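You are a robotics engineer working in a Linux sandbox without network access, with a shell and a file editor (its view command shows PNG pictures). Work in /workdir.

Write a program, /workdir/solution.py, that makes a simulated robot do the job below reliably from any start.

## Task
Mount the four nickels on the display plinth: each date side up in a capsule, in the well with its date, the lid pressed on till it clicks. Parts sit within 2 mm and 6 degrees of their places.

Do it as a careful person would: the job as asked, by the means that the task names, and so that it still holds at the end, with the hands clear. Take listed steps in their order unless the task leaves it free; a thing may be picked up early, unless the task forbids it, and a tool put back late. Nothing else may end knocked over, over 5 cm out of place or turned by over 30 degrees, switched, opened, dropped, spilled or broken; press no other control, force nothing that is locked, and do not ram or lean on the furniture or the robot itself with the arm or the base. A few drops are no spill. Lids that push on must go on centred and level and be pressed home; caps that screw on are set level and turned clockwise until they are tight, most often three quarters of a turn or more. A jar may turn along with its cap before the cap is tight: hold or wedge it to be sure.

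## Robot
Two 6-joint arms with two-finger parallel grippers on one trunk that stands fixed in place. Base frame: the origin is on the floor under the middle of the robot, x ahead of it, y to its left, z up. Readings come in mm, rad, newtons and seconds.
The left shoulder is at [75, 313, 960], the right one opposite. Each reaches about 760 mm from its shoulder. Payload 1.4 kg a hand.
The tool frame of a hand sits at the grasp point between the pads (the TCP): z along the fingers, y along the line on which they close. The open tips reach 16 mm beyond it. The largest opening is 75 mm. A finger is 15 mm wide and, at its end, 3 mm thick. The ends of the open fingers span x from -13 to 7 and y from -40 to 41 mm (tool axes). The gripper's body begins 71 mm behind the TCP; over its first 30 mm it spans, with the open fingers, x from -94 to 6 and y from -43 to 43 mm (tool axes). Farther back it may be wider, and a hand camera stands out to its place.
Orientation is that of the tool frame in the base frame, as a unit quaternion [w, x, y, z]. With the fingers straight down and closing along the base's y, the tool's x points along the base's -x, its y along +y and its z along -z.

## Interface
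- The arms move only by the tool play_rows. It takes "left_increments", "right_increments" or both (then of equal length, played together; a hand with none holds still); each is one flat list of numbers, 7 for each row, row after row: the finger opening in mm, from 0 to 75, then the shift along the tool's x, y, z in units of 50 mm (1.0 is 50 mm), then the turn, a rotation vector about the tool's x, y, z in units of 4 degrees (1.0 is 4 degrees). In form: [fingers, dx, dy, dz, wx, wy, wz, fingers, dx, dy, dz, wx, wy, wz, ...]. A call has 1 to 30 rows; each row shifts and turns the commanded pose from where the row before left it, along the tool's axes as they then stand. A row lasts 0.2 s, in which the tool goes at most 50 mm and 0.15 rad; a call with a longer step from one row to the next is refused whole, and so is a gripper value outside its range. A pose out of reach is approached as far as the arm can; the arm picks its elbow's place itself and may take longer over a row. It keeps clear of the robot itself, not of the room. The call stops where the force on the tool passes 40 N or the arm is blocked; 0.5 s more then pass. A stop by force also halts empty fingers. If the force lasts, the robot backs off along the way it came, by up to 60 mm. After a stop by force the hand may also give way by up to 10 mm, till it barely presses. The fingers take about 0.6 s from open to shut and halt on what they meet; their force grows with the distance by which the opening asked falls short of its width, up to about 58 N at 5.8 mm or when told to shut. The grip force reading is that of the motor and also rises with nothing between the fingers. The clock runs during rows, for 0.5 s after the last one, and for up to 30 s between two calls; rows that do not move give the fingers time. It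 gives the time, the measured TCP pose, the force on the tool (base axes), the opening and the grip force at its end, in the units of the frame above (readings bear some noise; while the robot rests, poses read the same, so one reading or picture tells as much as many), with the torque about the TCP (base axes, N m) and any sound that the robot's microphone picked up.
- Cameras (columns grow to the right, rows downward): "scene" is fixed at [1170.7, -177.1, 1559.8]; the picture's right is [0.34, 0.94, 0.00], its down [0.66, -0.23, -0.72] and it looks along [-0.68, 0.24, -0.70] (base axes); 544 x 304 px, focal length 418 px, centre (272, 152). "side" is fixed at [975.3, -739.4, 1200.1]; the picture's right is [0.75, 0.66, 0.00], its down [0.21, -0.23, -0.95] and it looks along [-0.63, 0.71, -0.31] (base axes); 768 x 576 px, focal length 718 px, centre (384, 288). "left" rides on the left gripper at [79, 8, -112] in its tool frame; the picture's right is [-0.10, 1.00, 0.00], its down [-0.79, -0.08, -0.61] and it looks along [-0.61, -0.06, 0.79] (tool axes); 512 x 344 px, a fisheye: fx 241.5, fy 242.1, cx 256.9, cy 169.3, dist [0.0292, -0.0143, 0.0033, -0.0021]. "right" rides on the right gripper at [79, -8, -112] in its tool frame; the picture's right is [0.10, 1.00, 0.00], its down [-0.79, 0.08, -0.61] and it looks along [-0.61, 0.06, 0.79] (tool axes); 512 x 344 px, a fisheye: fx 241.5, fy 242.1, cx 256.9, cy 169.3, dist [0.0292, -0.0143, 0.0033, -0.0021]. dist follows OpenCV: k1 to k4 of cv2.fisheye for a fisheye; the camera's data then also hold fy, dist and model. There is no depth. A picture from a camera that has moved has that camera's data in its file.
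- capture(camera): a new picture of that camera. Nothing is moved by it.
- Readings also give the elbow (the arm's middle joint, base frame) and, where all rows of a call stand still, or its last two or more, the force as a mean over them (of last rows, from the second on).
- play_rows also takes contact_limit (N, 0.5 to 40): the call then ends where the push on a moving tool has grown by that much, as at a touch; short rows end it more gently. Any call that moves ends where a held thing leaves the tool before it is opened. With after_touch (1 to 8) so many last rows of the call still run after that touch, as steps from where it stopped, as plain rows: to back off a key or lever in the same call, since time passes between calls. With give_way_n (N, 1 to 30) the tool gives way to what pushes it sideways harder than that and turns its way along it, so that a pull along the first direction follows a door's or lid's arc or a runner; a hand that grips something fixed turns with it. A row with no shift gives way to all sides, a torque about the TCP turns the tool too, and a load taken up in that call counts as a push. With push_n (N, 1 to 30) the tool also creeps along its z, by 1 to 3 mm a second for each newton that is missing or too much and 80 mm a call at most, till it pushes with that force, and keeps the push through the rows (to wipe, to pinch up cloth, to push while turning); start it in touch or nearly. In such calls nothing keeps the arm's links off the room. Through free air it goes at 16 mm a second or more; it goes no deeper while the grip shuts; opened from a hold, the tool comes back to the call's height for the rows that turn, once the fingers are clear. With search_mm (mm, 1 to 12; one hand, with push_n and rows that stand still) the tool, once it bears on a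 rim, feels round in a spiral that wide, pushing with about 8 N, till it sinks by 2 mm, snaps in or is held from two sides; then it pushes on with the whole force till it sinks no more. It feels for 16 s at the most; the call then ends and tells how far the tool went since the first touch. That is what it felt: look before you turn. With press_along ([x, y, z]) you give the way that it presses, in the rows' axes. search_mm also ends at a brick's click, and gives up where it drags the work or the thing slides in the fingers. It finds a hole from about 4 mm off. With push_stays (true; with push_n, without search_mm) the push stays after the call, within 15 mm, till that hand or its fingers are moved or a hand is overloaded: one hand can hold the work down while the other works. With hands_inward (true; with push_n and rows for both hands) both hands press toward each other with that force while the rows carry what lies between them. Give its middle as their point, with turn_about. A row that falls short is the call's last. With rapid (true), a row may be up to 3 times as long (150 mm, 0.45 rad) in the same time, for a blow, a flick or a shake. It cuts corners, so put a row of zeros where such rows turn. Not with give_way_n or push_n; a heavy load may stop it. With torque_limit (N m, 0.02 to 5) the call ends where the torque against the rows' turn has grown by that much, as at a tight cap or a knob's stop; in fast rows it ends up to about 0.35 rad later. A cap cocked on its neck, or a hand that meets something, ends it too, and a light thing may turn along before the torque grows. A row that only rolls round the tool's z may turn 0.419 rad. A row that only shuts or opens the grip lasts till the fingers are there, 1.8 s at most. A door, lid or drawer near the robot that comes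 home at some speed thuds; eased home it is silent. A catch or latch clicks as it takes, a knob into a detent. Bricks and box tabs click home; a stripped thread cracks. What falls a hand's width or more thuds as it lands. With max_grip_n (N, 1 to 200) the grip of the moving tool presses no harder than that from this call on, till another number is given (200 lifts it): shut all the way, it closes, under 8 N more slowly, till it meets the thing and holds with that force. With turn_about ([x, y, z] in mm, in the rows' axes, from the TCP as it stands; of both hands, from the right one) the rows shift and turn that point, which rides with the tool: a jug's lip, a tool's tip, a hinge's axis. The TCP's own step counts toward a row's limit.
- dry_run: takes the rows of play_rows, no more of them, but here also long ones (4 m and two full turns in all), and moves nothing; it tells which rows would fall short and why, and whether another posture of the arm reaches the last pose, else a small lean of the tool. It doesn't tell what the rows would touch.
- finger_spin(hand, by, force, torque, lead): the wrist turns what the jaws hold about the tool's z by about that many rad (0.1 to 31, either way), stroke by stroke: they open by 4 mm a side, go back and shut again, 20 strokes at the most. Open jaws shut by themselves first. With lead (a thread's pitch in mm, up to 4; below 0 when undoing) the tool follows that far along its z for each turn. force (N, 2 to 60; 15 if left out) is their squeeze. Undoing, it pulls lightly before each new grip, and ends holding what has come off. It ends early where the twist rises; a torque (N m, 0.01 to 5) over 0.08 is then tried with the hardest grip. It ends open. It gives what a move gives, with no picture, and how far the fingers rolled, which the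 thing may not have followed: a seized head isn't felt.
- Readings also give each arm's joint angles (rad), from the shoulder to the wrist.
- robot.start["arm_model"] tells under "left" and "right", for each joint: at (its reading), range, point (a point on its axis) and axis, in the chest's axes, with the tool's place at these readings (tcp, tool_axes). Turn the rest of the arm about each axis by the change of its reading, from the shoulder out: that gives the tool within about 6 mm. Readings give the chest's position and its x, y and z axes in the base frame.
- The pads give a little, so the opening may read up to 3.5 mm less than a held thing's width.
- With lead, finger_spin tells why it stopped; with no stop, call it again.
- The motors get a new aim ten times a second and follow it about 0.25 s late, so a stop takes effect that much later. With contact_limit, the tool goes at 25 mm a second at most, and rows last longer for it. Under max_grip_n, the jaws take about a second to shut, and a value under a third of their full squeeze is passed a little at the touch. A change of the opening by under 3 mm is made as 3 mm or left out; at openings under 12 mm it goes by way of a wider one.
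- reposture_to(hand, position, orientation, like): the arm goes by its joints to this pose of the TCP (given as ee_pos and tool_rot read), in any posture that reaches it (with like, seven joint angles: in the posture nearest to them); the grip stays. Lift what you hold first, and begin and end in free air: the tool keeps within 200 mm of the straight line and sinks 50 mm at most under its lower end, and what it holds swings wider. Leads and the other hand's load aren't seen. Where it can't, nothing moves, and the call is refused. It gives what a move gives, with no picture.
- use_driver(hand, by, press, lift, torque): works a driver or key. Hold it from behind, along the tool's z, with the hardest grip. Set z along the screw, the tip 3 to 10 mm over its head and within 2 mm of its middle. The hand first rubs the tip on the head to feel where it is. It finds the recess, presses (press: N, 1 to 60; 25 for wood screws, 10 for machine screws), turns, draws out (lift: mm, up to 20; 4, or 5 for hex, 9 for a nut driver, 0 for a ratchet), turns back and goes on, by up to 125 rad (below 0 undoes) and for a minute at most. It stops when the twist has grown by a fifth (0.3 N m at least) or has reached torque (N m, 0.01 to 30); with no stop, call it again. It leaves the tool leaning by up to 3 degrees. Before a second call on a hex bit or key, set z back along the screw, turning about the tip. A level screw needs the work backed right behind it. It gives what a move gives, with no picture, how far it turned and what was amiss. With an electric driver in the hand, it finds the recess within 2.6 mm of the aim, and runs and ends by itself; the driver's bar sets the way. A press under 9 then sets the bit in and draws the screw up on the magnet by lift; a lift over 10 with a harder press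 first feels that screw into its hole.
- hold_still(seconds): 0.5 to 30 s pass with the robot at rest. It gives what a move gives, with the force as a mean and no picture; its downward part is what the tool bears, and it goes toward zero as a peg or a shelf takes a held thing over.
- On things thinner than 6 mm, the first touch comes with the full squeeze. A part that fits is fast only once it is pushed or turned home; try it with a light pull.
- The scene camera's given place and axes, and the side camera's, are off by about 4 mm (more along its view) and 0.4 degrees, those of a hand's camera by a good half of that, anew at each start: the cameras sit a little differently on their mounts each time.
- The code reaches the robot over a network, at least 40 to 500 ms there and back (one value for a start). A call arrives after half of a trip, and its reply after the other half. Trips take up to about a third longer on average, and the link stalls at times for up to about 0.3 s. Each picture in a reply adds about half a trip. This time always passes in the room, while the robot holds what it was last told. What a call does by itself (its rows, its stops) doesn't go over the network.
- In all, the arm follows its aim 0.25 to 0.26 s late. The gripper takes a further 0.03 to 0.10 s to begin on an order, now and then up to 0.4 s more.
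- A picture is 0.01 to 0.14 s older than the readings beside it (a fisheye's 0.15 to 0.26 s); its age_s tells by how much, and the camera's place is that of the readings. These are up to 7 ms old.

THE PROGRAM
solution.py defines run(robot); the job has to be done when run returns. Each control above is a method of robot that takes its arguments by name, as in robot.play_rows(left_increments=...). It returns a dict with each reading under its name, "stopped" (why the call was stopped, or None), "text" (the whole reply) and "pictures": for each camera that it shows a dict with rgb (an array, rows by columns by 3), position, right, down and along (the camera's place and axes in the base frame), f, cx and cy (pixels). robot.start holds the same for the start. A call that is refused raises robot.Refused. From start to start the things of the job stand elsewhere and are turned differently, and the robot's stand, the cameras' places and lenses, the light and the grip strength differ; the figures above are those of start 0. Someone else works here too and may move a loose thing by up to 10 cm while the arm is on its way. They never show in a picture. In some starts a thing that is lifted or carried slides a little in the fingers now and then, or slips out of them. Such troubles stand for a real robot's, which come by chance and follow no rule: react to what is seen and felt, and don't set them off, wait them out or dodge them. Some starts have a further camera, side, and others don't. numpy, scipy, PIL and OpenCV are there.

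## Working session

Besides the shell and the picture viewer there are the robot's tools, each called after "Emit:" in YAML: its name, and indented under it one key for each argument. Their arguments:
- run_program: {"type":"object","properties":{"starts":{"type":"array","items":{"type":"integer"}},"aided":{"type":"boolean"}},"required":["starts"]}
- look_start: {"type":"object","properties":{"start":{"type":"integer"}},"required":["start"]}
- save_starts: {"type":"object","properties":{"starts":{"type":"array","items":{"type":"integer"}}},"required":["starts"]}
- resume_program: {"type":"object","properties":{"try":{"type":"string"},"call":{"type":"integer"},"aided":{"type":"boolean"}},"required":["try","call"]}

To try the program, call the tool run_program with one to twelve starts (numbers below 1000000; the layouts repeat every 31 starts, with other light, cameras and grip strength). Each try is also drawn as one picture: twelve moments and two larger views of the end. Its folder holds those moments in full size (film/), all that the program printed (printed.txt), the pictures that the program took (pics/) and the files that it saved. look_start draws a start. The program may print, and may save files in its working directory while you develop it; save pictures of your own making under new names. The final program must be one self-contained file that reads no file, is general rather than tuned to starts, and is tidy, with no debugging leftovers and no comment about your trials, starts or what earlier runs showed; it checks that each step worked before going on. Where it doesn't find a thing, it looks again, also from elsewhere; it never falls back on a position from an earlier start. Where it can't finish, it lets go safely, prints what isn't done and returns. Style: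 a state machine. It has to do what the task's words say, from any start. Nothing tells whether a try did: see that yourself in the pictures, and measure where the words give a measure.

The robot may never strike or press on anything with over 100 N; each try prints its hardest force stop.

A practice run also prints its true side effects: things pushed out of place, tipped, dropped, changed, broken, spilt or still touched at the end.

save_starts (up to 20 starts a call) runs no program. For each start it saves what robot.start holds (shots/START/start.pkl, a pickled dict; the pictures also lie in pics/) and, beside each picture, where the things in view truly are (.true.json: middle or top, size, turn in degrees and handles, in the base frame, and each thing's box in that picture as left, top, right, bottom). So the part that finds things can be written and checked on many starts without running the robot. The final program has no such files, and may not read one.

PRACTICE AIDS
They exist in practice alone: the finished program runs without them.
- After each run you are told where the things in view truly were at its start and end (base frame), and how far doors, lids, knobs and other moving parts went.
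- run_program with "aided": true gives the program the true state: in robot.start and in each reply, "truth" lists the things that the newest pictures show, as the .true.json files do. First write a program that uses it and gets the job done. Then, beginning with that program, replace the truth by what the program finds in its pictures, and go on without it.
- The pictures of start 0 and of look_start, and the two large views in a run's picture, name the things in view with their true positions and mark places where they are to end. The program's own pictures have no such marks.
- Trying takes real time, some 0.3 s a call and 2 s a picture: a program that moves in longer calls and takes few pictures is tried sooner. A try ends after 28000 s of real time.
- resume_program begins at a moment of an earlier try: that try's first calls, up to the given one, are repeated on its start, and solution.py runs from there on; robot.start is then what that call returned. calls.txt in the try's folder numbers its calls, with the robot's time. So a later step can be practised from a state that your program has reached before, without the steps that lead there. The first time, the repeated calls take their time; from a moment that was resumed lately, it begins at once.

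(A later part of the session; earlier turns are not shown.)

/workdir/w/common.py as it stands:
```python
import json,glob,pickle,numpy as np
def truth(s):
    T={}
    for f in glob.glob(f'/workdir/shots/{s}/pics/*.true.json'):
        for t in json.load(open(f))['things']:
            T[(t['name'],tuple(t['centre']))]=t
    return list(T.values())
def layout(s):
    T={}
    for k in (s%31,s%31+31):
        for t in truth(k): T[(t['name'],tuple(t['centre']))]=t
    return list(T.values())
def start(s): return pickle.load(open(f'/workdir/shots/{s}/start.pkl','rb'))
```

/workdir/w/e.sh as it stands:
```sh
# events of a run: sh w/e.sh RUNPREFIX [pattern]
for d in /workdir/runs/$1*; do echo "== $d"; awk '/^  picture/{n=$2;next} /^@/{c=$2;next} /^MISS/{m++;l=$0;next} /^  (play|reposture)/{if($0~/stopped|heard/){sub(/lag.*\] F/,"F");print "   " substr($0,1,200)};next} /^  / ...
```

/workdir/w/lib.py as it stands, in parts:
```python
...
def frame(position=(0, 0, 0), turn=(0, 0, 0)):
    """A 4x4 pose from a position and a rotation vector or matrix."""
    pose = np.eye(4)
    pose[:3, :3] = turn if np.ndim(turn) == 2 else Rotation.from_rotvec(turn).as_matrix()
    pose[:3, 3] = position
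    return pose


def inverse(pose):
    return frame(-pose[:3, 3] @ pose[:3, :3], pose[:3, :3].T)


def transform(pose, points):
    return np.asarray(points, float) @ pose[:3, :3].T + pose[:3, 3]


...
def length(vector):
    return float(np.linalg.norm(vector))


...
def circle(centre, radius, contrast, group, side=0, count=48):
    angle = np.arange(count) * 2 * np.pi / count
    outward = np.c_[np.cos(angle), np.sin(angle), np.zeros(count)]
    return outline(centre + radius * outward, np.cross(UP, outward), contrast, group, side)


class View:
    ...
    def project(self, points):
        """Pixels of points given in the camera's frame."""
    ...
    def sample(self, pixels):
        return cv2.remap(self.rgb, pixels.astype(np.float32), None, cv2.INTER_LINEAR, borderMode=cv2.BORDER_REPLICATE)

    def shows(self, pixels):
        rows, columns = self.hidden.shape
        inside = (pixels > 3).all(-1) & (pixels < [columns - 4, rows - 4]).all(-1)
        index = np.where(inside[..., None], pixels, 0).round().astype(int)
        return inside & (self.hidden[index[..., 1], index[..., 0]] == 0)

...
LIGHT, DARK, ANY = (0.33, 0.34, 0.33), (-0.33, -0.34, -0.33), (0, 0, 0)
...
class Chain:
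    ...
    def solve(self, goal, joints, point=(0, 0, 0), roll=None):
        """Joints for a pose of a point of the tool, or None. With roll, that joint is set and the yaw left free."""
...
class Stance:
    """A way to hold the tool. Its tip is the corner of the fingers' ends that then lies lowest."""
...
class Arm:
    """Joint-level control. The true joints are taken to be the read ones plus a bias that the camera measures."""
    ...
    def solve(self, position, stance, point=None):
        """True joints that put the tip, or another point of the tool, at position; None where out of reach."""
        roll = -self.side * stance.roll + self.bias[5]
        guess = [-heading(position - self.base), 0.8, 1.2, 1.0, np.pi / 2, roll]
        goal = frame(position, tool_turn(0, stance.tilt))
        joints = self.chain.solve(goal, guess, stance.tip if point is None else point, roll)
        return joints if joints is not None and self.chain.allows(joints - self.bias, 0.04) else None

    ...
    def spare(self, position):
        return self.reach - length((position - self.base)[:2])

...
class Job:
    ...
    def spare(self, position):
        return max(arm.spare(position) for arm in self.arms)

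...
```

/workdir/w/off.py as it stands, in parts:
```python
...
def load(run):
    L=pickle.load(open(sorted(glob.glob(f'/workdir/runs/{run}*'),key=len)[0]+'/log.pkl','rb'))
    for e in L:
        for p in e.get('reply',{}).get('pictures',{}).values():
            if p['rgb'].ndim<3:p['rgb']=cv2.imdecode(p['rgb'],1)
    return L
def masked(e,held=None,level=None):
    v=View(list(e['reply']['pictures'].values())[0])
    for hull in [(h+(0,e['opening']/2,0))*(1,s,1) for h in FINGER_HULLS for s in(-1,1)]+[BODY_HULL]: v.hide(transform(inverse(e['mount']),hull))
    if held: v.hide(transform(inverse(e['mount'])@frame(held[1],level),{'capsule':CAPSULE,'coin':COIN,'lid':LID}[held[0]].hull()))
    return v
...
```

```bash
cd /workdir && sh w/e.sh 030_start32 | grep -av "DECIDE\|  scan" | sed 's/truth/T/;s/ spare.*//' | cut -c1-150
```

```text
== /workdir/runs/030_start32
@/ /workdir/runs/030_start32
@23/9 DATES (1, 3, 0, 2) 0.2674601 [0.93 0.93 0.92 0.91] [1.11 1.22 1.22 1.07 1.18 1.2 1.17 1.19]
@27/9 PICK capsule right capsule [-28. 30. 17.]
@27/12 HELD [1.08 0. -0.71] 29.8 T coin capsule z 20.0 tilt 0 (7 [1.23 0.54 -0.84])
@38/12 PUT capsule right plinth [25. 12. 18.59]
@38/12 INJECT (np.float64(-1.5407413876584746), np.float64(0.48846609685671244))
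@52/18 CHECK capsule True [-0.73 0.05 -0. ] T coin capsule z 18.0 tilt 0 [-0.1 1.2] (8 [0.05 -0.39 -0.41])
@53/18 PICK capsule right capsule [-28. -30. 17.]
@53/21 HELD [-0.16 0. -1.22] 30.1 T coin capsule z 20.0 tilt 0 (5 [-0.44 0.02 -0.29])
@62/21 PUT capsule right plinth [75. 12. 18.08]
@62/21 INJECT (np.float64(-3.3066458934136964), np.float64(-0.8065421314936879))
@81/28 CHECK capsule True [-2.89 -0.44 -0. ] T coin capsule z 20.0 tilt 6 [-2.8 0.3] (15 [-0.06 0.27 0.17])
@82/29 NUDGE [0.2 -2.91 -0. ] [-0.54 -5.51 0.46] (2 [1.52 -0.11 -1.06])
@88/30 CHECK capsule True [-2.8 -0.36 -0. ] T coin capsule z 20.0 tilt 6 [-2.8 0.3]
@89/31 NUDGE [0.13 -2.82 -0. ] [-0.62 -5.16 0.2 ] (2 [0.98 0.03 -2.13])
@95/32 CHECK capsule True [-2.36 -0.56 -0. ] T coin capsule z 20.0 tilt 6 [-1.8 0.4]
@96/33 NUDGE [0.36 -2.4 -0. ] [-0.64 -4.42 0.56] (2 [-0.64 0.29 -0.35])
@102/34 CHECK capsule True [-2.22 -0.53 -0. ] T coin capsule z 20.0 tilt 6 [-1.8 0.4]
@103/35 NUDGE [0.34 -2.26 -0. ] [-1.35 -2.85 0.53] (2 [-0.7 -0.32 -1.5 ])
@109/36 CHECK capsule True [-2.03 -0.4 -0. ] T coin capsule z 20.0 tilt 6 [-1.8 0.4]
@110/36 PICK coin right coin [25. 12. 19.]
@110/39 HELD [-0.82 0. 1.05] 19.8 T modern nickel z 20.0 tilt 0 (4 [1.04 -0.02 0.01])
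@118/39 PUT coin right plinth [72.97 11.6 23.25]
@118/39 INJECT (np.float64(0.23803185726087953), np.float64(-2.66788630805347))
@131/44 CHECK coin True [0.05 -0.37 0. ] T modern nickel z 30.0 tilt 104 [-3.3 6.3] (9 [-0.03 -0.64 0.14])
@132/44 PICK lid right lid [-28. 30. 19.]
@132/49 HELD [1.21 0. 0.76] 34.4 T capsule lid z 21.0 tilt 0 (8 [1. -0.14 -0.22])
@144/49 PUT lid right plinth [72.22 12.58 20.76]
@144/49 INJECT (np.float64(2.2593146424448256), np.float64(0.41913789552097824))
@154/53 CHECK lid True [1.84 0.28 0. ] T capsule lid z 24.0 tilt 6 [-0.8 0.5] (6 [-0.64 -0.07 1. ])
@155/54 NUDGE [-0.12 1.86 -0. ] [-2.93 1.51 2.7 ] (3 [-0.75 0.1 -0. ])
@162/55 CHECK lid True [1.4 -0.77 0. ] T capsule lid z 24.0 tilt 6 [-0.7 -0.5]
@163/56 NUDGE [0.89 1.33 -0. ] [-0.9 0.9 2.34] (2 [-0.42 -0.88 -1.29])
@169/57 CHECK lid True [0.6 -0.08 0. ] T capsule lid z 24.0 tilt 6 [-1.8 0.4]
     play r 327.7 tip [470.05  -8.2  780.09] F [1.1, -0.2, 12.1] op 4.0 0.1  heard: snap
@170/58 PRESS 13 True [11. 88. 43. 59. 110. 0.] (3 [-0.7 -0.06 -0.4 ])
@180/59 CHECK lid True [-0.73 -0.24 0. ] T capsule lid z 22.0 tilt 6 [-2.8 0.3]
@181/59 PICK coin right coin [-75. 12. 19.]
@181/62 HELD [-0.09 0. 1.52] 20.1 T shiny nickel z 20.0 tilt 0 (5 [-0.3 -1.29 -0.44])
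@190/62 PUT coin right plinth [24.27 12.05 23.72]
@190/62 INJECT ('drop', np.float64(1.0), np.float64(14.24631568689825), np.float64(28.903190934532105))
@190/62 TROUBLE put dropped for a test
@194/63 FOUND [517.97 -11.37 4.9 ] T modern nickel [520.0, -12.0, 761.0] tilt 180
@196/63 PICK coin right table [517.97 -11.37 4.9 ]
@196/66 HELD [-1.95 0. 0.04] 19.8 T modern nickel [520.0, -12.0, 761.0] tilt 180 (7 [0.97 -0.31 0.19])
@208/66 PUT coin right plinth [24.27 12.05 22.24]
@208/66 INJECT None
@220/70 CHECK coin True [0.02 -0.1 0. ] T modern nickel z 19.0 tilt 180 [-1.3 1.6] (8 [0.21 -0.48 -0.44])
@221/70 PICK lid right lid [28. 30. 19.]
@221/73 HELD [-0.18 0. 0.57] 34.1 T capsule lid z 21.0 tilt 0 (6 [-0.46 0.2 -0.01])
@231/73 PUT lid right plinth [24.23 12.51 20.57]
@231/73 INJECT ('drop', np.float64(0.3), np.float64(18.820852322345107), np.float64(-2.513008532397058))
@231/73 TROUBLE put dropped for a test
@235/74 FOUND [384.66 -117.56 2.6 ] T capsule lid [395.0, -117.0, 762.0] tilt 0
@237/74 PICK lid right table [384.66 -117.56 2.6 ]
@237/77 HELD [-0.53 0. 0.3 ] 34.1 T capsule lid [395.0, -117.0, 762.0] tilt 0 (4 [0.22 -0.19 0.39])
@246/77 PUT lid right plinth [24.23 12.51 20.3 ]
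@246/77 INJECT None
@246/80 TROUBLE put the hand does not settle (23 [-0.45 0.16 1.95])
@276/81 PUT lid right plinth [24.23 12.51 19.82]
@276/81 INJECT ('drop', np.float64(0.7), np.float64(-29.463401848323173), np.float64(-7.344960667417324))
@276/81 TROUBLE put dropped for a test
@281/82 FOUND [470.46 -87.49 4.16] T capsule lid [474.0, -87.0, 762.0] tilt 0
@283/82 PICK lid right table [470.46 -87.49 4.16]
@283/85 HELD [-2.17 0. -0.15] 34.1 T capsule lid [474.0, -87.0, 762.0] tilt 0 (5 [0.24 -0.6 -1.74])
@293/85 PUT lid right plinth [24.23 12.51 19.85]
@293/85 INJECT None
@304/89 CHECK lid True [0.28 0.47 0. ] T capsule lid z 22.0 tilt 0 [-1.3 1.6] (7 [-0.07 0.54 -0.09])
     play r 612.0 tip [466.01  39.3  776.91] F [-0.2, -5.6, 19.8] op 4.0 0.1  heard: snap
@305/90 PRESS 16 True [12. 106. 56. 64. 129. -0.] (3 [-0.88 0.27 0.58])
@316/91 CHECK lid True [0.23 -0.18 0. ] T capsule lid z 21.0 tilt 0 [-1.2 0.6]
@317/91 PICK capsule left capsule [28. 30. 17.]
@317/95 HELD [0.61 0. -1.58] 30.4 T coin capsule z 20.0 tilt 0 (4 [0.9 0.26 -0.21])
@331/95 PUT capsule left plinth [-25. 12. 17.72]
@331/95 INJECT (np.float64(4.199585280008648), np.float64(-0.20503574594960877))
@350/101 CHECK capsule True [4.16 -0.56 0. ] T coin capsule z 20.0 tilt 7 [3.6 -0.2] (15 [0.49 -0.29 0.25])
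@351/102 NUDGE [0.9 4.1 -0. ] [-1.14 2.42 0.33] (2 [-0.2 0.54 -1.15])
@357/103 CHECK capsule True [3.63 -0.11 0. ] T coin capsule z 20.0 tilt 6 [2.7 -0.3]
@358/104 NUDGE [0.4 3.61 -0. ] [-2.62 1.25 0.44] (3 [0.98 1.45 2.2 ])
@365/105 CHECK capsule True [3.05 0.28 0. ] T coin capsule z 20.0 tilt 6 [2.5 0.7]
@366/106 NUDGE [-0.04 3.06 -0. ] [-2.84 2.89 -0.03] (2 [-0.4 0.44 0.4 ])
@372/107 CHECK capsule True [2.49 0.31 0. ] T coin capsule z 20.0 tilt 6 [1.6 0.6]
@373/108 NUDGE [-0.11 2.51 -0. ] [-4.15 1.72 -0. ] (2 [0.43 -0.81 -0.2 ])
@379/109 CHECK capsule True [2.01 0.46 0. ] T coin capsule z 20.0 tilt 6 [1.6 0.6]
@380/109 PICK coin left coin [75. 12. 19.]
@380/112 HELD [0.3 0. 0.82] 20.1 T dark war nickel z 20.0 tilt 0 (4 [0.3 0.38 0.18])
@388/112 PUT coin left plinth [-22.99 12.46 23.02]
@388/112 INJECT (np.float64(-0.6674014998722635), np.float64(2.500911682513902))
@398/116 CHECK coin True [-0.18 -0.43 0. ] T dark war nickel z 21.0 tilt 10 [0.5 1.5]
@399/116 PICK capsule left capsule [28. -30. 17.]
@399/119 HELD [0.13 0. -1.89] 30.4 T coin capsule z 20.0 tilt 0 (5 [0.31 0.78 0.21])
@408/119 PUT capsule left plinth [-75. 12. 17.41]
@408/119 INJECT ('drop', np.float64(1.0), np.float64(-8.022981636583827), np.float64(-13.816506688160027))
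@408/119 TROUBLE put dropped for a test
@412/120 FOUND [471.51 152.9 15.55] T coin capsule [479.0, 155.0, 781.0] tilt 0
@414/120 PICK capsule left table [471.51 152.9 15.55]
@414/123 HELD [-1.75 0. -0.06] 30.4 T coin capsule [479.0, 155.0, 781.0] tilt 0 (4 [-0.81 0.22 -0.95])
@423/123 PUT capsule left plinth [-75. 12. 19.24]
@423/123 INJECT None
@437/128 CHECK capsule True [-0.33 0.5 -0. ] T coin capsule z 18.0 tilt 0 [-0.7 0.2] (10 [-0.41 0.46 -0.1 ])
@438/128 PICK coin left coin [-25. 12. 19.]
@438/131 HELD [0.29 0. 0.69] 20.1 T old nickel z 20.0 tilt 0 (4 [0.51 0.08 0.3 ])
@446/131 PUT coin left plinth [-75.33 12.5 22.89]
@446/131 INJECT (np.float64(2.117915399274221), np.float64(-1.399947163654599))
@465/138 CHECK coin True [2.81 -2.06 0. ] T old nickel z 21.0 tilt 11 [0.5 -1.7]
@466/139 NUDGE [2.3 2.62 -0. ] [-2.21 6.08 -1.41] (2 [0.21 1.34 0.28])
@472/140 CHECK coin True [-0.19 0.09 0. ] T old nickel z 19.0 tilt 0 [-1.6 -0.9]
@473/140 PICK lid right lid [-28. -30. 19.]
@473/143 HELD [-0.66 0. 0.85] 34.4 T capsule lid z 21.0 tilt 0 (4 [-1.25 0.59 -0.42])
@485/143 PUT lid right plinth [-24.6 12.29 20.85]
@485/143 INJECT ('drop', np.float64(1.0), np.float64(-5.804490267959353), np.float64(11.738114223133083))
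@485/143 TROUBLE put dropped for a test
@489/144 FOUND [489.24 88.21 18.66] T capsule lid [492.0, 87.0, 783.0] tilt 8
@491/144 PICK lid right table [489.24 88.21 18.66]
@491/147 HELD [-2.18 0. -0.62] 33.8 T capsule lid [492.0, 87.0, 783.0] tilt 8 (4 [-0.01 0.62 -0.11])
@500/147 PUT lid right plinth [-24.6 12.29 19.38]
@500/147 INJECT None
@516/151 CHECK lid True [0.23 -0.42 0. ] T capsule lid z 22.0 tilt 0 [-0.3 -0.6] (12 [0.29 -0.36 -0.95])
     play r 1030.0 tip [473.51  89.48 777.66] F [-1.7, -4.4, 12.8] op 3.4 0.0  heard: snap
@517/154 PRESS 13 True [12. 97. 45. 61. 107. -2.] (9 [-0.75 1.17 -0.2 ])
@533/155 CHECK lid True [-0.81 -0.85 0. ] T capsule lid z 21.0 tilt 0 [-1.3 -0.7]
```

```bash
cd /workdir && cat > w/f.sh <<'E'
sh /workdir/w/e.sh $1 | grep -av "DECIDE\|  scan\|PICK [a-z]* [a-z]* \(cap\|coin\|lid\)\|PUT\|DATES\|INJECT None\|dropped for\|HELD.*z 2[01].0 tilt 0\|heard: snap\|^@.* TOW [0-9]" | sed 's/truth/T/;s/ spare.*//;s/np.float64//g;s/\(\.[0-9]\)[0-9]*/\1/g;s/coin capsule/cap/;s/capsule lid/lid/' | cut -c1-${2:-130}
E
sh w/f.sh 030_start47; sh w/f.sh 030_start55
```

```text
== /workdir/runs/030_start47
@/ /workdir/runs/030_start47
@43/16 INJECT ('drop', (0.5), (-22.8), (19.7))
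@47/19 FOUND [399.5 169.2 -1. ] T cap [405.0, 173.0, 763.0] tilt 0
@53/19 PICK capsule left table [399.5 169.2 -1. ]
@53/22 HELD [-0.1 0. 0.0] 30.4 T cap [405.0, 173.0, 763.0] tilt 0 (7 [0.9 -0.6 -0.3])
@82/28 CHECK capsule True [-0.2 -0.4 -0. ] T cap z 18.0 tilt 0 [-1. 0.] (13 [-0.0 -0.3 -0.8])
@93/31 INJECT ((-1.8), (0.0))
@110/37 CHECK coin True [-0.4 -0.0 0. ] T modern nickel z 19.0 tilt 0 [0.8 1.4] (13 [-0.5 -0.4 -0.0])
@122/41 INJECT ('drop', (0.7), (-9.2), (21.6))
@126/47 FOUND [465.4 -13.7 7.0] T lid [470.0, -15.0, 776.0] tilt 58
@138/47 PICK lid left table [465.4 -13.7 7.0]
@138/49 TROUBLE pick the hand does not settle (22 [4.0 -0.9 6.7])
@168/50 PICK lid right table [465.4 -13.7 7.0]
@168/55 TROUBLE pick the table board is not seen steadily
@181/55 PICK lid right table [465.4 -13.7 7.0]
@181/60 TROUBLE pick the table board is not seen steadily
@197/61 PICK lid right table [465.4 -13.7 7.0]
@197/66 TROUBLE pick the table board is not seen steadily
@210/66 PICK lid right table [465.4 -13.7 7.0]
@210/71 TROUBLE pick the table board is not seen steadily
@226/72 PICK lid right table [465.4 -13.7 7.0]
@226/77 TROUBLE pick the table board is not seen steadily
@239/77 PICK lid right table [465.4 -13.7 7.0]
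@239/82 TROUBLE pick the table board is not seen steadily
@285/91 CHECK capsule True [0.3 -0.0 -0. ] T cap z 18.0 tilt 0 [0.4 0.1] (7 [0.6 -0.1 0.1])
@296/94 INJECT ((1.6), (0.4))
@310/98 CHECK coin True [0.0 -0.0 0. ] T shiny nickel z 19.0 tilt 0 [-0.4 -1. ] (10 [-0.3 0.1 0.4])
@311/98 PICK lid left table [465.4 -13.7 7.0]
@311/100 TROUBLE pick the hand does not settle (22 [3.4 -1.5 7.4])
@337/100 PICK lid left table [468.8 13.0 5.2]
@337/102 TROUBLE pick the hand does not settle (23 [13.1 -5.3 9.7])
@368/103 PICK lid left table [469.8 13.1 1.9 ]
     play l 833.1 tip [480.7   5.1 784.7] F [-0.4, -1.3, 5.9] op 45.6 0.1 stopped in row 13 (left hand): the arm was blocked (hand
@368/105 TROUBLE pick stopped in row 13 (left hand): the arm was blocked (hand on something outside); the commanded pose is now th
@401/105 PICK lid left table [472.2 7.9 3.7]
     play l 852.0 tip [469.9   4.9 782.5] F [-0.3, -0.1, 1.3] op 46.7 0.1 stopped in row 21 (left hand): the force on the tool pas
@401/106 TROUBLE pick stopped in row 21 (left hand): the force on the tool passed its limit at 40 N (the readings are from after t
@413/107 PICK lid left table [475.0 11.2 3.5 ]
     play l 887.5 tip [470.2   4.3 783.2] F [0.4, -0.7, 0.6] op 44.6 0.1 stopped in row 16 (left hand): the force on the tool pass
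@413/108 TROUBLE pick stopped in row 16 (left hand): the force on the tool passed its limit at 40 N (the readings are from after t
== /workdir/runs/030_start55
@/ /workdir/runs/030_start55
@43/16 INJECT ('drop', (0.7), (2.2), (-38.7))
@47/17 FOUND [482.0 119.3 -2.7] T cap [477.0, 119.0, 763.0] tilt 0
@49/17 PICK capsule left table [482.0 119.3 -2.7]
@49/19 TROUBLE pick the hand does not settle (25 [3.3 -0.2 7.3])
@82/20 PICK capsule left table [480.5 118.8 -3.2]
@82/21 TROUBLE pick the hand does not settle (20 [-2.0 3.2 -6.6 ])
@107/21 PICK capsule left table [480.4 118.0 -4.7]
@107/24 HELD [-1.8 0. 0.1] 30.2 T cap [473.0, 124.0, 763.0] tilt 0 (5 [0.1 0.2 -0.5])
@128/29 CHECK capsule True [0.1 0.2 -0. ] T cap z 18.0 tilt 0 [-0.3 -0.5] (7 [0.2 0.2 -0.2])
@139/32 INJECT ('drop', (0.7), (34.1), (18.9))
@143/34 FOUND [542.0 11.0 8.8] T modern nickel [536.0, 20.0, 779.0] tilt 0
@147/34 PICK coin left table [542.0 11.0 8.8]
@147/37 HELD [-0.5 0. -0.2] 20.0 T modern nickel [536.0, 20.0, 779.0] tilt 0 (5 [0.0 -0.8 -0.4])
@169/42 CHECK coin True [-0.1 -0.0 0. ] T modern nickel z 19.0 tilt 0 [0.9 0.3] (8 [-0.3 0.2 0.4])
@178/45 INJECT ((-3.4), (2.3))
@200/51 CHECK lid True [-3.4 2.3 0. ] T lid z 23.0 tilt 8 [-3.8 3. ] (18 [0.0 0.4 0.9])
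@201/52 NUDGE [-1.8 -3.7 -0. ] [-4.4 -2.2 1.1] (4 [-0.8 0.1 -2.4])
@209/53 CHECK lid True [-3.3 2.2 0. ] T lid z 22.0 tilt 8 [-2.8 2.9]
@210/55 NUDGE [-1.8 -3.5 -0. ] [-5.6 -3.6 1.9] (4 [0.0 -1.0 1.4])
@218/56 CHECK lid True [-3.2 1.8 0. ] T lid z 22.0 tilt 8 [-2.9 1.9]
@219/57 NUDGE [-1.4 -3.4 -0. ] [-5.7 -4.8 0.9] (2 [1.1 -0.8 -1.4])
@225/58 CHECK lid True [-2.8 1.4 0. ] T lid z 22.0 tilt 7 [-2.9 1.9]
@226/59 NUDGE [-1.0 -3.0 -0. ] [-5.2 -2.9 1.9] (4 [0.7 -1.8 -0.1])
@234/60 CHECK lid True [-2.8 1.2 0. ] T lid z 23.0 tilt 5 [-2.9 1.9]
@234/60 TROUBLE check the lid does not sit in its place
@237/60 PICK lid left table [583.0 28.3 18.5 ]
@237/63 HELD [-2.6 0. -0.4] 34.3 T lid [578.0, 39.0, 783.0] tilt 5 (4 [-0.8 -0.3 -0.7])
@246/63 INJECT ((2.5), (-3.8))
@265/68 CHECK lid True [2.9 -3.7 0. ] T lid z 23.0 tilt 8 [2.4 -3. ]
@266/69 NUDGE [3.3 3.4 -0. ] [-2.3 1.5 0.9] (4 [-0.0 0.0 0.9])
@274/70 CHECK lid True [1.5 -2.6 0. ] T lid z 23.0 tilt 5 [1.4 -2.8]
@275/71 NUDGE [2.4 1.8 -0. ] [-1.7 1.7 1.4] (2 [0.3 -1. -1.9])
@281/72 CHECK lid True [-0.3 -1.7 0. ] T lid z 22.0 tilt 0 [-0.4 -1.5]
@282/73 PRESS 13 True [-18. 102. 51. 55. -102. -2.] (4 [0.6 -0.4 0.0])
@293/74 CHECK lid True [-1.3 -0.9 0. ] T lid z 22.0 tilt 0 [-1.3 -0.4]
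@302/77 INJECT ('drop', (0.7), (-4.6), (37.5))
@306/78 FOUND [555.4 168.6 12.7] T cap [546.0, 177.0, 781.0] tilt 0
@308/78 PICK capsule left table [555.4 168.6 12.7]
@308/81 HELD [-2.0 0. -0.0] 30.2 T cap [546.0, 177.0, 781.0] tilt 0 (4 [-1.1 0.2 -0.1])
@331/85 CHECK capsule True [-0.5 0.4 -0. ] T cap z 18.0 tilt 0 [-0.8 0.4] (10 [-0.4 0.5 -0.6])
@340/88 INJECT ((0.7), (-2.0))
@352/92 CHECK coin True [-0.0 0.6 0. ] T shiny nickel z 21.0 tilt 10 [-0.1 -1.8] (8 [-0.2 0.1 -0.0])
@363/95 INJECT ((-1.2), (-1.8))
@382/100 CHECK lid True [-0.2 -0.8 0. ] T lid z 22.0 tilt 0 [-0.9 -0.6] (15 [0.9 0.4 0.9])
@383/101 PRESS 16 True [-15. 114. 61. 73. -123. -2.] (4 [-1.4 0.6 0.0])
@395/102 CHECK lid True [-0.6 0.2 0. ] T lid z 21.0 tilt 0 [-0.8 0.4]
@405/105 INJECT ('drop', (0.7), (-37.5), (-2.1))
@409/112 TROUBLE seek the capsule is not found
@429/120 TROUBLE seek the capsule is not found
@446/127 TROUBLE seek the capsule is not found
@466/135 TROUBLE seek the capsule is not found
@483/142 TROUBLE seek the capsule is not found
@503/150 TROUBLE seek the capsule is not found
@520/157 TROUBLE seek the capsule is not found
```

```bash
cd /workdir && sh w/f.sh 030_start60
```

```text
== /workdir/runs/030_start60
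@/ /workdir/runs/030_start60
@42/15 INJECT ('drop', (1.0), (12.3), (24.1))
@46/16 FOUND [554.8 16.7 10.9] T cap [549.0, 23.0, 781.0] tilt 11
@48/17 CHECK capsule True [4.6 4.8 -0. ] T cap z 21.0 tilt 11 [4.3 5.2]
@50/18 NUDGE [-3.1 5.9 -0. ] [-0.1 1.7 3.3] (2 [0.6 1.3 -1.4 ])
@56/19 CHECK capsule True [2.5 2.3 -0. ] T cap z 20.0 tilt 9 [3. 2.6]
@57/20 NUDGE [-1.4 3.1 -0. ] [-2.8 3.8 0.0] (2 [-0.9 -0.3 -0.1])
@63/21 CHECK capsule True [-0.0 0.1 -0. ] T cap z 18.0 tilt 0 [0.5 0.7]
@94/31 CHECK coin True [-0.8 -0.4 -0. ] T dark war nickel z 19.0 tilt 0 [0.5 0.7] (18 [0.5 0.1 0.5])
@95/32 NUDGE [0.1 -0.9 -0. ] [-4.6 -2.6 0.1] (3 [0.1 0.0 0.9])
@102/33 CHECK coin True [-0.0 -0.5 0. ] T dark war nickel z 19.0 tilt 0 [0.5 0.7]
@115/37 INJECT ((-0.4), (4.6))
@128/41 CHECK capsule True [-0.3 4.5 -0. ] T cap z 20.0 tilt 7 [0.2 5.6] (9 [-0.1 0.4 -0.2])
@129/42 NUDGE [-4.3 1.0 -0. ] [-4.1 -0.6 1.3] (2 [-0.2 0.1 0.9])
@135/43 CHECK capsule True [-0.4 4.5 -0. ] T cap z 20.0 tilt 7 [0.2 5.6]
@136/44 NUDGE [-4.4 0.9 -0. ] [-4.0 -0.0 1.0] (2 [-0.1 -0.4 -2.0])
@142/45 CHECK capsule True [-0.4 3.5 -0. ] T cap z 20.0 tilt 6 [-0.4 4.3]
@143/47 NUDGE [-3.4 0.7 -0. ] [-3.9 1.5 1.4] (4 [-1.1 -1.2 0.8])
@151/48 CHECK capsule True [-0.4 2.4 -0. ] T cap z 20.0 tilt 6 [-0.1 3.4]
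@152/49 NUDGE [-2.5 0.3 -0. ] [-3.9 -1.9 1.4] (4 [0.5 0.3 -0.5])
@160/50 CHECK capsule True [-0.4 2.4 -0. ] T cap z 20.0 tilt 6 [-0.1 3.4]
@170/53 INJECT ((4.7), (0.0))
@185/58 CHECK coin True [-0.1 -0.0 0. ] T old nickel z 19.0 tilt 0 [-0.1 0.2]
@196/62 INJECT ((-0.7), (-2.0))
@207/66 CHECK capsule True [-0.7 -1.6 0. ] T cap z 20.0 tilt 7 [0.2 -2.3] (7 [-0.6 0.1 -0.0])
@208/67 NUDGE [1.3 -1.1 -0. ] [-1.2 -4.2 0.4] (2 [0.1 -0.2 0.4])
@214/68 CHECK capsule True [0.1 0.8 -0. ] T cap z 18.0 tilt 0 [0.5 -0. ]
@223/71 INJECT ((-0.2), (-1.5))
@233/75 CHECK coin True [-0. -0.0 0. ] T shiny nickel z 19.0 tilt 0 [0.5 -0. ] (6 [0.0 0.4 0.4])
@248/79 INJECT ('drop', (0.5), (6.9), (18.3))
@252/80 FOUND [518.4 -135.5 1.0] T lid [515.0, -129.0, 762.0] tilt 0
@254/80 PICK lid right table [518.4 -135.5 1.0]
@254/82 TROUBLE pick the hand does not settle (22 [2.8 0.3 4. ])
@284/83 PICK lid right table [519.5 -137.5 -1.7]
@284/86 HELD [2.7 0. 0.0] 0.0 T lid [515.0, -129.0, 762.0] tilt 0 (19 [0.7 0.1 3.3])
@284/86 TROUBLE pick the lid is not gripped
@311/87 FOUND [511.5 -131.5 0.6] T lid [507.0, -126.0, 762.0] tilt 0
@313/87 PICK lid right table [511.5 -131.5 0.6]
@313/90 HELD [1.7 0. 0.7] 0.0 T lid [507.0, -126.0, 762.0] tilt 0 (23 [0.8 1.1 2.8])
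@313/90 TROUBLE pick the lid is not gripped
@347/92 FOUND [510.6 -128.1 0.7] T lid [516.0, -127.0, 762.0] tilt 0
@350/92 PICK lid right table [510.6 -128.1 0.7]
@350/95 HELD [0.6 0. 0.3 ] 0.0 T lid [516.0, -127.0, 762.0] tilt 0 (8 [0.6 -0.4 2.1])
@350/95 TROUBLE pick the lid is not gripped
@365/96 FOUND [520.1 -129.0 0.2] T lid [533.0, -129.0, 762.0] tilt 0
@367/96 PICK lid right table [520.1 -129.0 0.2]
@367/99 HELD [0.2 0. 0.1] 33.9 T lid [533.0, -129.0, 762.0] tilt 0 (7 [-0.6 0.7 2.4])
@379/101 TROUBLE put the hand does not settle (22 [-1.3 0.1 2. ])
@408/102 INJECT ('drop', (0.5), (3.6), (18.2))
@413/103 FOUND [486.6 -188.6 14.7] T lid [478.0, -192.0, 781.0] tilt 0
@415/103 PICK lid right table [486.6 -188.6 14.7]
@415/106 HELD [-2.7 0. 0.7] 35.3 T lid [482.0, -186.0, 781.0] tilt 0 (7 [0.8 -0.6 -2.2])
@427/108 TROUBLE put the hand does not settle (22 [-3.2 0.7 3.3])
@473/112 CHECK lid False [0. 0. 0.] T lid [465.0, -176.0, 781.0] tilt 37
@474/113 FOUND [492.2 -221.0 14.3] T lid [500.0, -216.0, 772.0] tilt 178
@476/113 PICK lid right table [492.2 -221.0 14.3]
@476/116 HELD [-4.7 0. 5.1] 33.9 T lid [500.0, -216.0, 772.0] tilt 178 (7 [-0.2 -0.5 1.9])
@488/116 INJECT ('drop', (1.0), (12.2), (-34.3))
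@492/123 FOUND [569.9 -179.9 7.0] T lid [574.0, -180.0, 762.0] tilt 0
@506/123 PICK lid right table [569.9 -179.9 7.0]
@506/125 TROUBLE pick the hand does not settle (22 [3.1 2.7 6.7])
@536/126 PICK lid right table [570.8 -182.8 -0.1]
@536/128 TROUBLE pick the hand does not settle (24 [11.5 2.3 10.7])
@565/128 PICK lid right table [568.5 -179.6 -4.1]
     play r 1350.0 tip [ 575.3 -172.3   787.3] F [0.9, -0.4, 1.8] op 45.1 0.0 stopped in row 13 (right hand): the arm was blocked 
@565/129 TROUBLE pick stopped in row 13 (right hand): the arm was blocked (hand on something outside); the commanded pose is now t
@585/130 PICK lid right table [571. -177.4 -1.7 ]
     play r 1384.8 tip [ 573.7 -178.4  782.1] F [-1.4, -0.1, 2.9] op 45.1 0.1 stopped in row 24 (right hand): the arm was blocked 
@585/131 TROUBLE pick stopped in row 24 (right hand): the arm was blocked (hand on something outside); the commanded pose is now t
```

```bash
cd /workdir/w && python - <<'E'
from off import *
from common import layout
print({t['tilt'] for s in range(31) for t in layout(s) if 'nickel' in t['name']})
T=[]
for run,idx in (('030_start32',(36,39,44,65,66,70,62,112,116,131,138,140)),('030_start47',(28,31,37,91,94,98)),('030_start55',(29,32,37,42,85,92))):
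    L=[e for e in load(run) if e['kind']=='picture']
    for i in idx:
        im=list(L[i]['reply']['pictures'].values())[0]['rgb'][105:195,212:302,::-1]
        im=cv2.resize(im,None,fx=3,fy=3,interpolation=cv2.INTER_CUBIC);cv2.putText(im,run[-2:]+':'+str(i),(3,14),0,.5,(0,255,0));T.append(im)
cv2.imwrite('m.png',np.vstack([np.hstack(T[i:i+6]) for i in range(0,24,6)]))
E
cd ..; grep -a "^  held" runs/0{28,30}*/out.txt | awk -F'[][]' '{split($2,a," "); if (a[1]^2>1.5) print}' | cut -c1-120
```

```text
{0}
runs/028_start138/out.txt:  held coin 12 0.43 [-1.33 -0.3 ] [0.08 0.  ] -> [-76.2   11.67  19.  ]
runs/028_start152/out.txt:  held coin 22 0.88 [-1.3   0.07] [-0.01  0.  ] -> [-26.57  12.12  19.  ]
runs/030_start32/out.txt:  held lid 22 0.69 [-1.42  0.08] [0.21 0.  ] -> [485.78  87.75  17.36]
runs/030_start60/out.txt:  held coin 23 0.88 [-1.23 -0.11] [-0.01  0.  ] -> [-26.17  11.44  19.  ]
runs/030_start60/out.txt:  held lid 8 0.23 [ 2.22 -0.1 ] [-0.01  0.  ] -> [ 472.3  -193.77   16.02]
```

View /workdir/w/m.png

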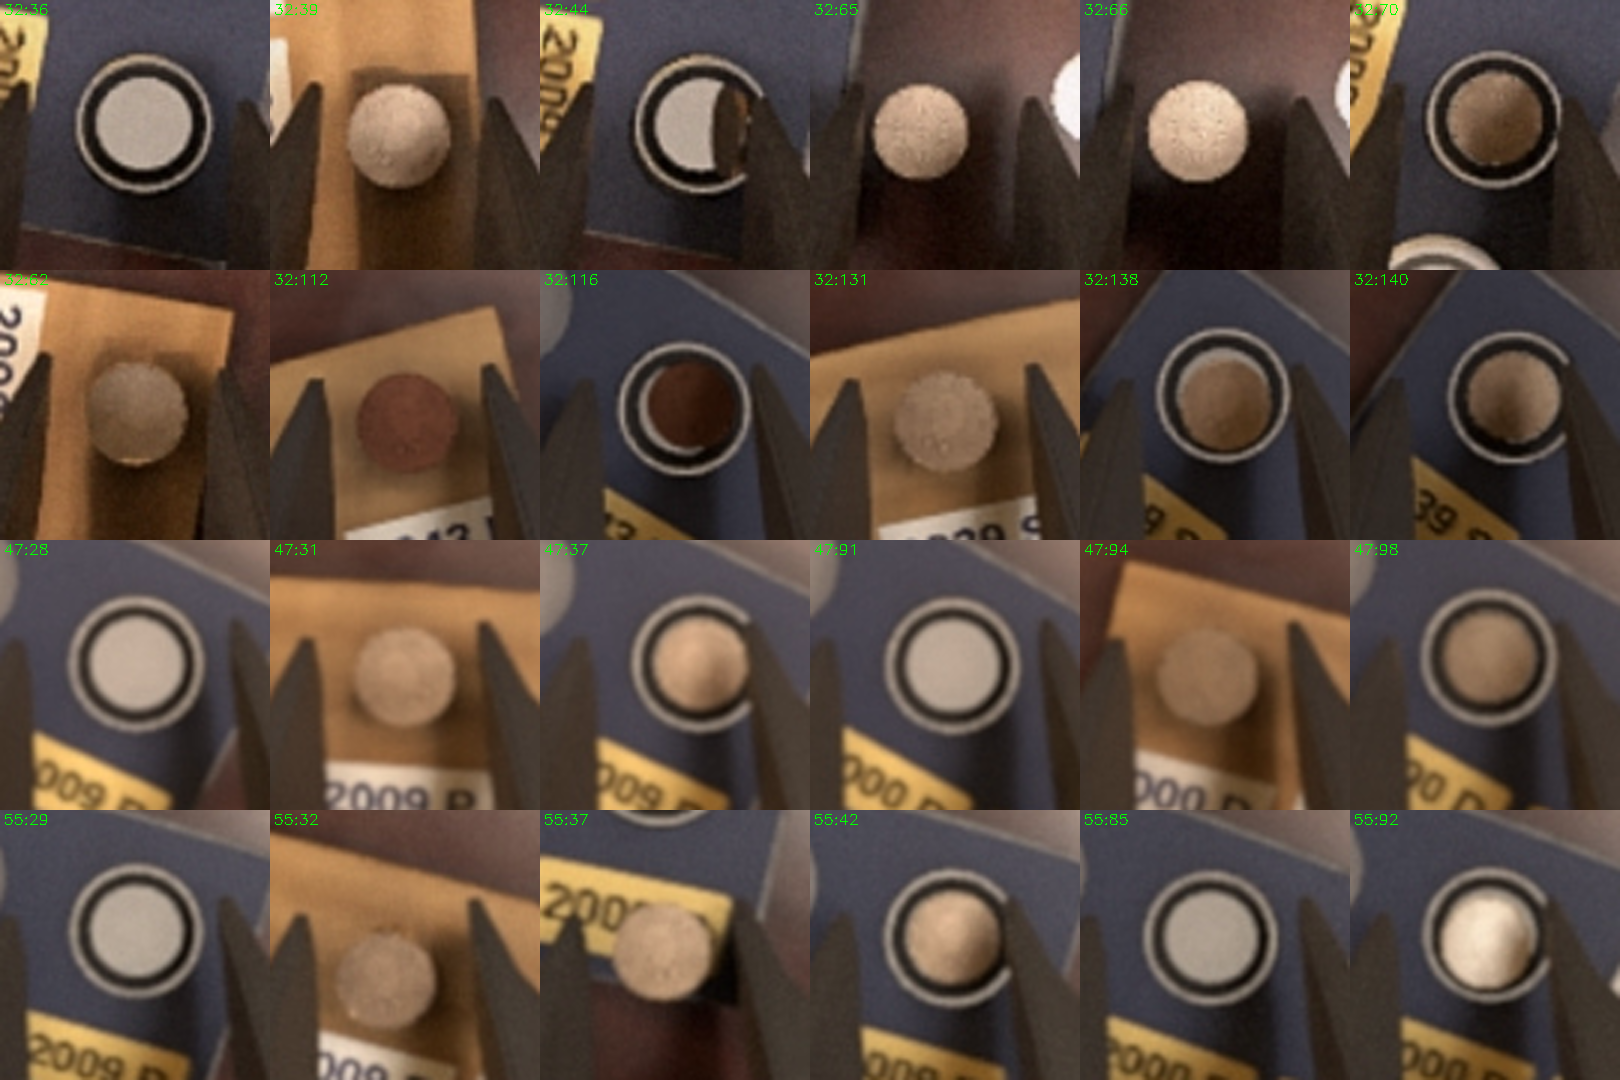

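```bash
cd /workdir/w && python - <<'E'
from off import *
T=[]
for run,idx in (('030_start55',(106,107,108,18)),('030_start60',(81,86,124,112)),('030_start47',(42,47,48,49))):
    L=[e for e in load(run) if e['kind']=='picture']
    for i in idx:
        im=list(L[i]['reply']['pictures'].values())[0]['rgb'][:300,40:472,::-1].copy()
        cv2.putText(im,run[-2:]+':'+str(i),(3,14),0,.5,(0,255,0));T.append(im)
    if run[-2:]=='55':print([(x['name'],x['centre'],x['tilt']) for x in L[107]['reply']['truth'] if 'coin caps' in x['name']])
cv2.imwrite('m.png',np.vstack([np.hstack(T[i:i+4]) for i in range(0,12,4)]))
E
grep -a -A22 "^@ 409" ../runs/030_start55/out.txt | grep -a "scan\|sight" | cut -c1-110;  grep -a -A16 "^@ 122" ../runs/030_start47/out.txt | grep -a "play" | cut -c1-180
```

```text
[('coin capsule', [569.0, 86.0, 778.0], 0), ('coin capsule', [576.0, 37.0, 778.0], 0), ('coin capsule', [453.0, 323.0, 780.0], 0), ('coin capsule', [513.0, 230.0, 763.0], 180)]
  scan 0.11 [523.47 132.13   8.  ]
  scan 0.03 [517.47 190.63   8.  ]
  scan 0.05 [517.47 193.63   8.  ]
  scan 0.12 [530.47 135.13   8.  ]
  scan 0.07 [531.97 217.63   8.  ]
  scan 0.05 [528.97 156.13   8.  ]
  play l 228.2 tip [466.49 -20.92 811.85] lag [ -6.1 -17.2   9.2  -8.1  -0.6   2.1] F [2.2, -2.8, -1.0] op 34.2 17.0 
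  play l 229.2 tip [466.5  -20.84 811.84] lag [ -6.  -17.2   9.1  -8.2  -0.7   2.1] F [1.3, -3.0, -0.7] op 45.1 0.1 
  play l 230.0 tip [466.72 -20.53 811.84] lag [ -5.3 -17.2   9.   -8.2  -0.6   2.1] F [1.5, -1.6, -0.1] op 55.2 0.0 
  play l 231.6 tip [466.26 -20.7  814.67] lag [-1.1 -6.6 -1.7  5.6 -0.7  0.1] F [2.4, -2.7, 0.3] op 55.2 0.2 
  play l 233.3 tip [464.01 -18.7  848.09] lag [  0.6 -22.4  -4.2   3.3  -0.4   2. ] F [0.1, 0.2, -1.5] op 75.0 0.0 
```

View /workdir/w/m.png

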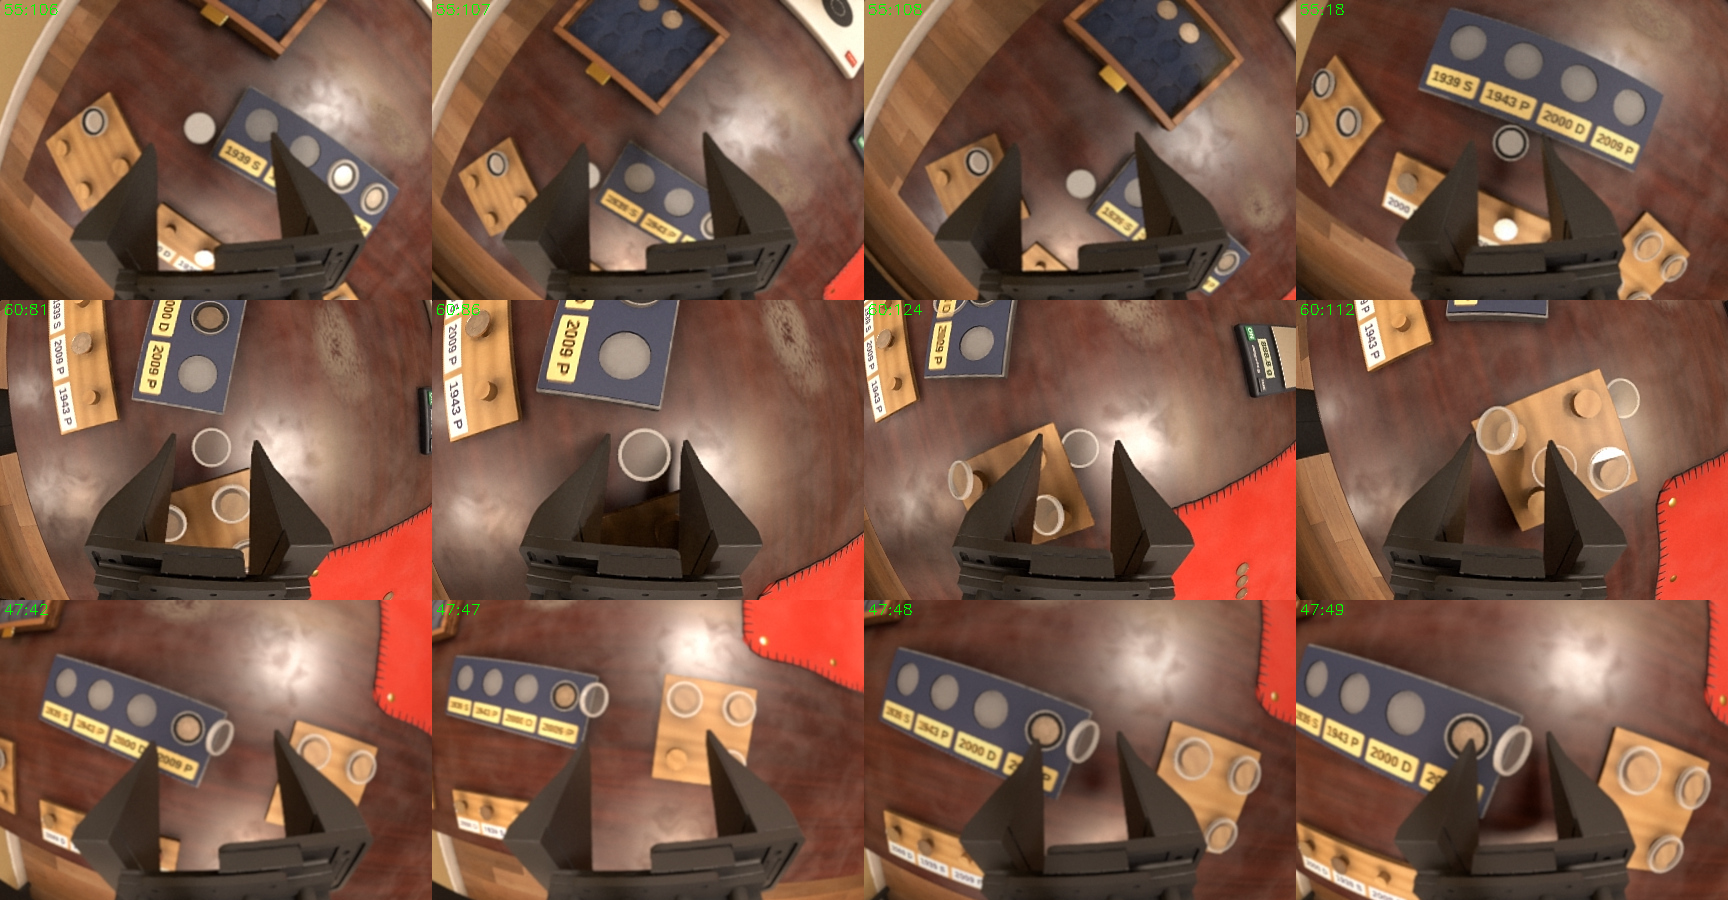

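```bash
cd /workdir/w && python - <<'E'
from off import *
R=[];TR=[]
for run in ('026_start10','026_start2','026_start8','028_start138','028_start146','028_start152','030_start32','030_start47','030_start55','030_start60'):
  L=load(run)
  if run<'03':TR+=[e['trim'] for e in L]
  last=None
  for i,e in enumerate(L):
    if e['kind']=='picture':p=e
    if e['kind']=='sight' and e['part'] in('coin','capsule') and e['place'][2] in(15.5,18) and last!=p['n']:
        last=p['n'];v=masked(p);tc=inverse(e['tool']@e['mount'])@e['pose']@frame((*e['place'][:2],19.5))
        pos=transform(e['pose'],e['place']);t=p['reply']['truth']
        caps=[x for x in t if x['name']=='coin capsule'];c=min(caps,key=lambda x:length((x['centre']-pos)[:2]))
        n=[x for x in t if 'nickel' in x['name'] and length(np.subtract(x['centre'],c['centre'])[:2])<8]
        pts=np.vstack([circle((0,0,0),r,ANY,0,count=int(r*4))[:,:3] for r in (1.5,3,4.5,6,7.5)])
        px=v.project(transform(tc,pts));col=v.sample(px[None])[0][v.shows(px)]
        px=v.project(transform(tc,circle((0,0,2),14.8,ANY,0)[:,:3]));rim=np.percentile(v.sample(px[None])[0][v.shows(px)],70,0)
        lum=col.mean(1);m=np.median(col,0)
        R.append((n[0]['name'][:4] if n else 'none',run[-3:],p['n'],round(float(lum.std()/lum.mean()),3),round(float(np.log(m[0]/m[2])),2),round(float(np.log(rim[0]/rim[2])),2),round(float(m.mean()/rim.mean()),2)))
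for k in ('none','shin','mode','old ','dark'):
    a=np.array([r[3:] for r in R if r[0]==k]);print(k,len(a))
    print(' std',np.sort(a[:,0])[np.linspace(0,len(a)-1,9).astype(int)]*100,'\n dchroma',np.sort(a[:,1]-a[:,2])[np.linspace(0,len(a)-1,9).astype(int)],'\n chroma',np.sort(a[:,1])[np.linspace(0,len(a)-1,9).astype(int)],'\n lum',np.sort(a[:,3])[np.linspace(0,len(a)-1,9).astype(int)])
print([r for r in R if r[0]=='none' and r[3]>.03]);print([r for r in R if r[0]!='none' and r[3]<.06])
print('trim',np.percentile(TR,[1,10,50,90,99],0))
from common import start
class Rb: start=start(14)
a=Arm(Rb,'left');print(a.chain.limits.T)
for tilt in (-26,-12):
    o=[]
    for roll in (2,1.5,1,.5,0,-1,-2):
        o.append(max([r for r in range(300,700,10) if a.solve(np.array([a.base[0]+r,a.base[1],762]),Stance(tilt,roll)) is not None]))
    print(tilt,o)
E
```

```text
none 40
 std [ 0.5  1.   1.3  1.4  1.8  2.2  2.5  3.  21.4] 
 dchroma [-0.15 -0.03  0.    0.02  0.03  0.03  0.04  0.05  0.07] 
 chroma [0.13 0.16 0.18 0.19 0.19 0.2  0.22 0.23 0.25] 
 lum [1.14 1.18 1.24 1.27 1.33 1.36 1.44 2.19 3.49]
shin 9
 std [ 9.9 11.2 14.4 16.1 16.6 17.2 17.8 20.7 25.3] 
 dchroma [0.09 0.13 0.15 0.17 0.29 0.3  0.31 0.31 0.38] 
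 chroma [0.24 0.25 0.28 0.29 0.45 0.46 0.48 0.51 0.58] 
 lum [0.81 0.93 0.96 1.05 1.1  1.29 1.45 1.61 1.77]
mode 10
 std [13.5 15.4 20.  20.6 21.7 21.8 28.1 28.3 38.2] 
 dchroma [0.   0.18 0.21 0.28 0.29 0.3  0.32 0.33 0.46] 
 chroma [0.19 0.29 0.33 0.44 0.45 0.47 0.49 0.51 0.64] 
 lum [0.67 0.97 1.09 1.15 1.19 1.22 1.34 1.41 1.67]
old  6
 std [16.6 16.6 16.8 16.8 19.6 26.6 26.6 31.2 34.2] 
 dchroma [0.28 0.28 0.3  0.3  0.3  0.42 0.42 0.44 0.52] 
 chroma [0.44 0.44 0.46 0.46 0.51 0.51 0.51 0.64 0.65] 
 lum [0.76 0.76 0.78 0.78 1.2  1.24 1.24 1.26 1.71]
dark 9
 std [19.6 19.8 21.9 26.3 28.3 28.4 28.6 29.9 31.4] 
 dchroma [0.68 0.68 0.69 0.69 0.75 0.79 0.81 0.87 1.16] 
 chroma [0.81 0.83 0.84 0.87 0.91 0.94 0.99 1.07 1.32] 
 lum [0.34 0.42 0.55 0.57 0.58 0.62 0.66 0.78 0.82]
[('none', '152', 50, 0.031, 0.18, 0.13, 1.16), ('none', '152', 88, 0.031, 0.16, 0.14, 1.37), ('none', 't32', 28, 0.05, 0.19, 0.34, 3.49), ('none', 't32', 101, 0.168, 0.16, 0.14, 1.99), ('none', 't60', 41, 0.214, 0.19, 0.21, 2.04)]
[]
trim [[-1.1  -1.43 -1.98]
 [-0.45 -0.8  -0.76]
 [ 0.31  0.    0.46]
 [ 1.63  0.93  1.77]
 [ 3.5   2.47  3.15]]
[[-2.58 -1.54  0.03 -1.54  0.03 -2.06]
 [ 3.02  2.06  3.05  1.54  3.11  2.06]]
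-26 [600, 530, 460, 390, 360, 460, 600]
-12 [570, 530, 490, 450, 440, 490, 570]
```

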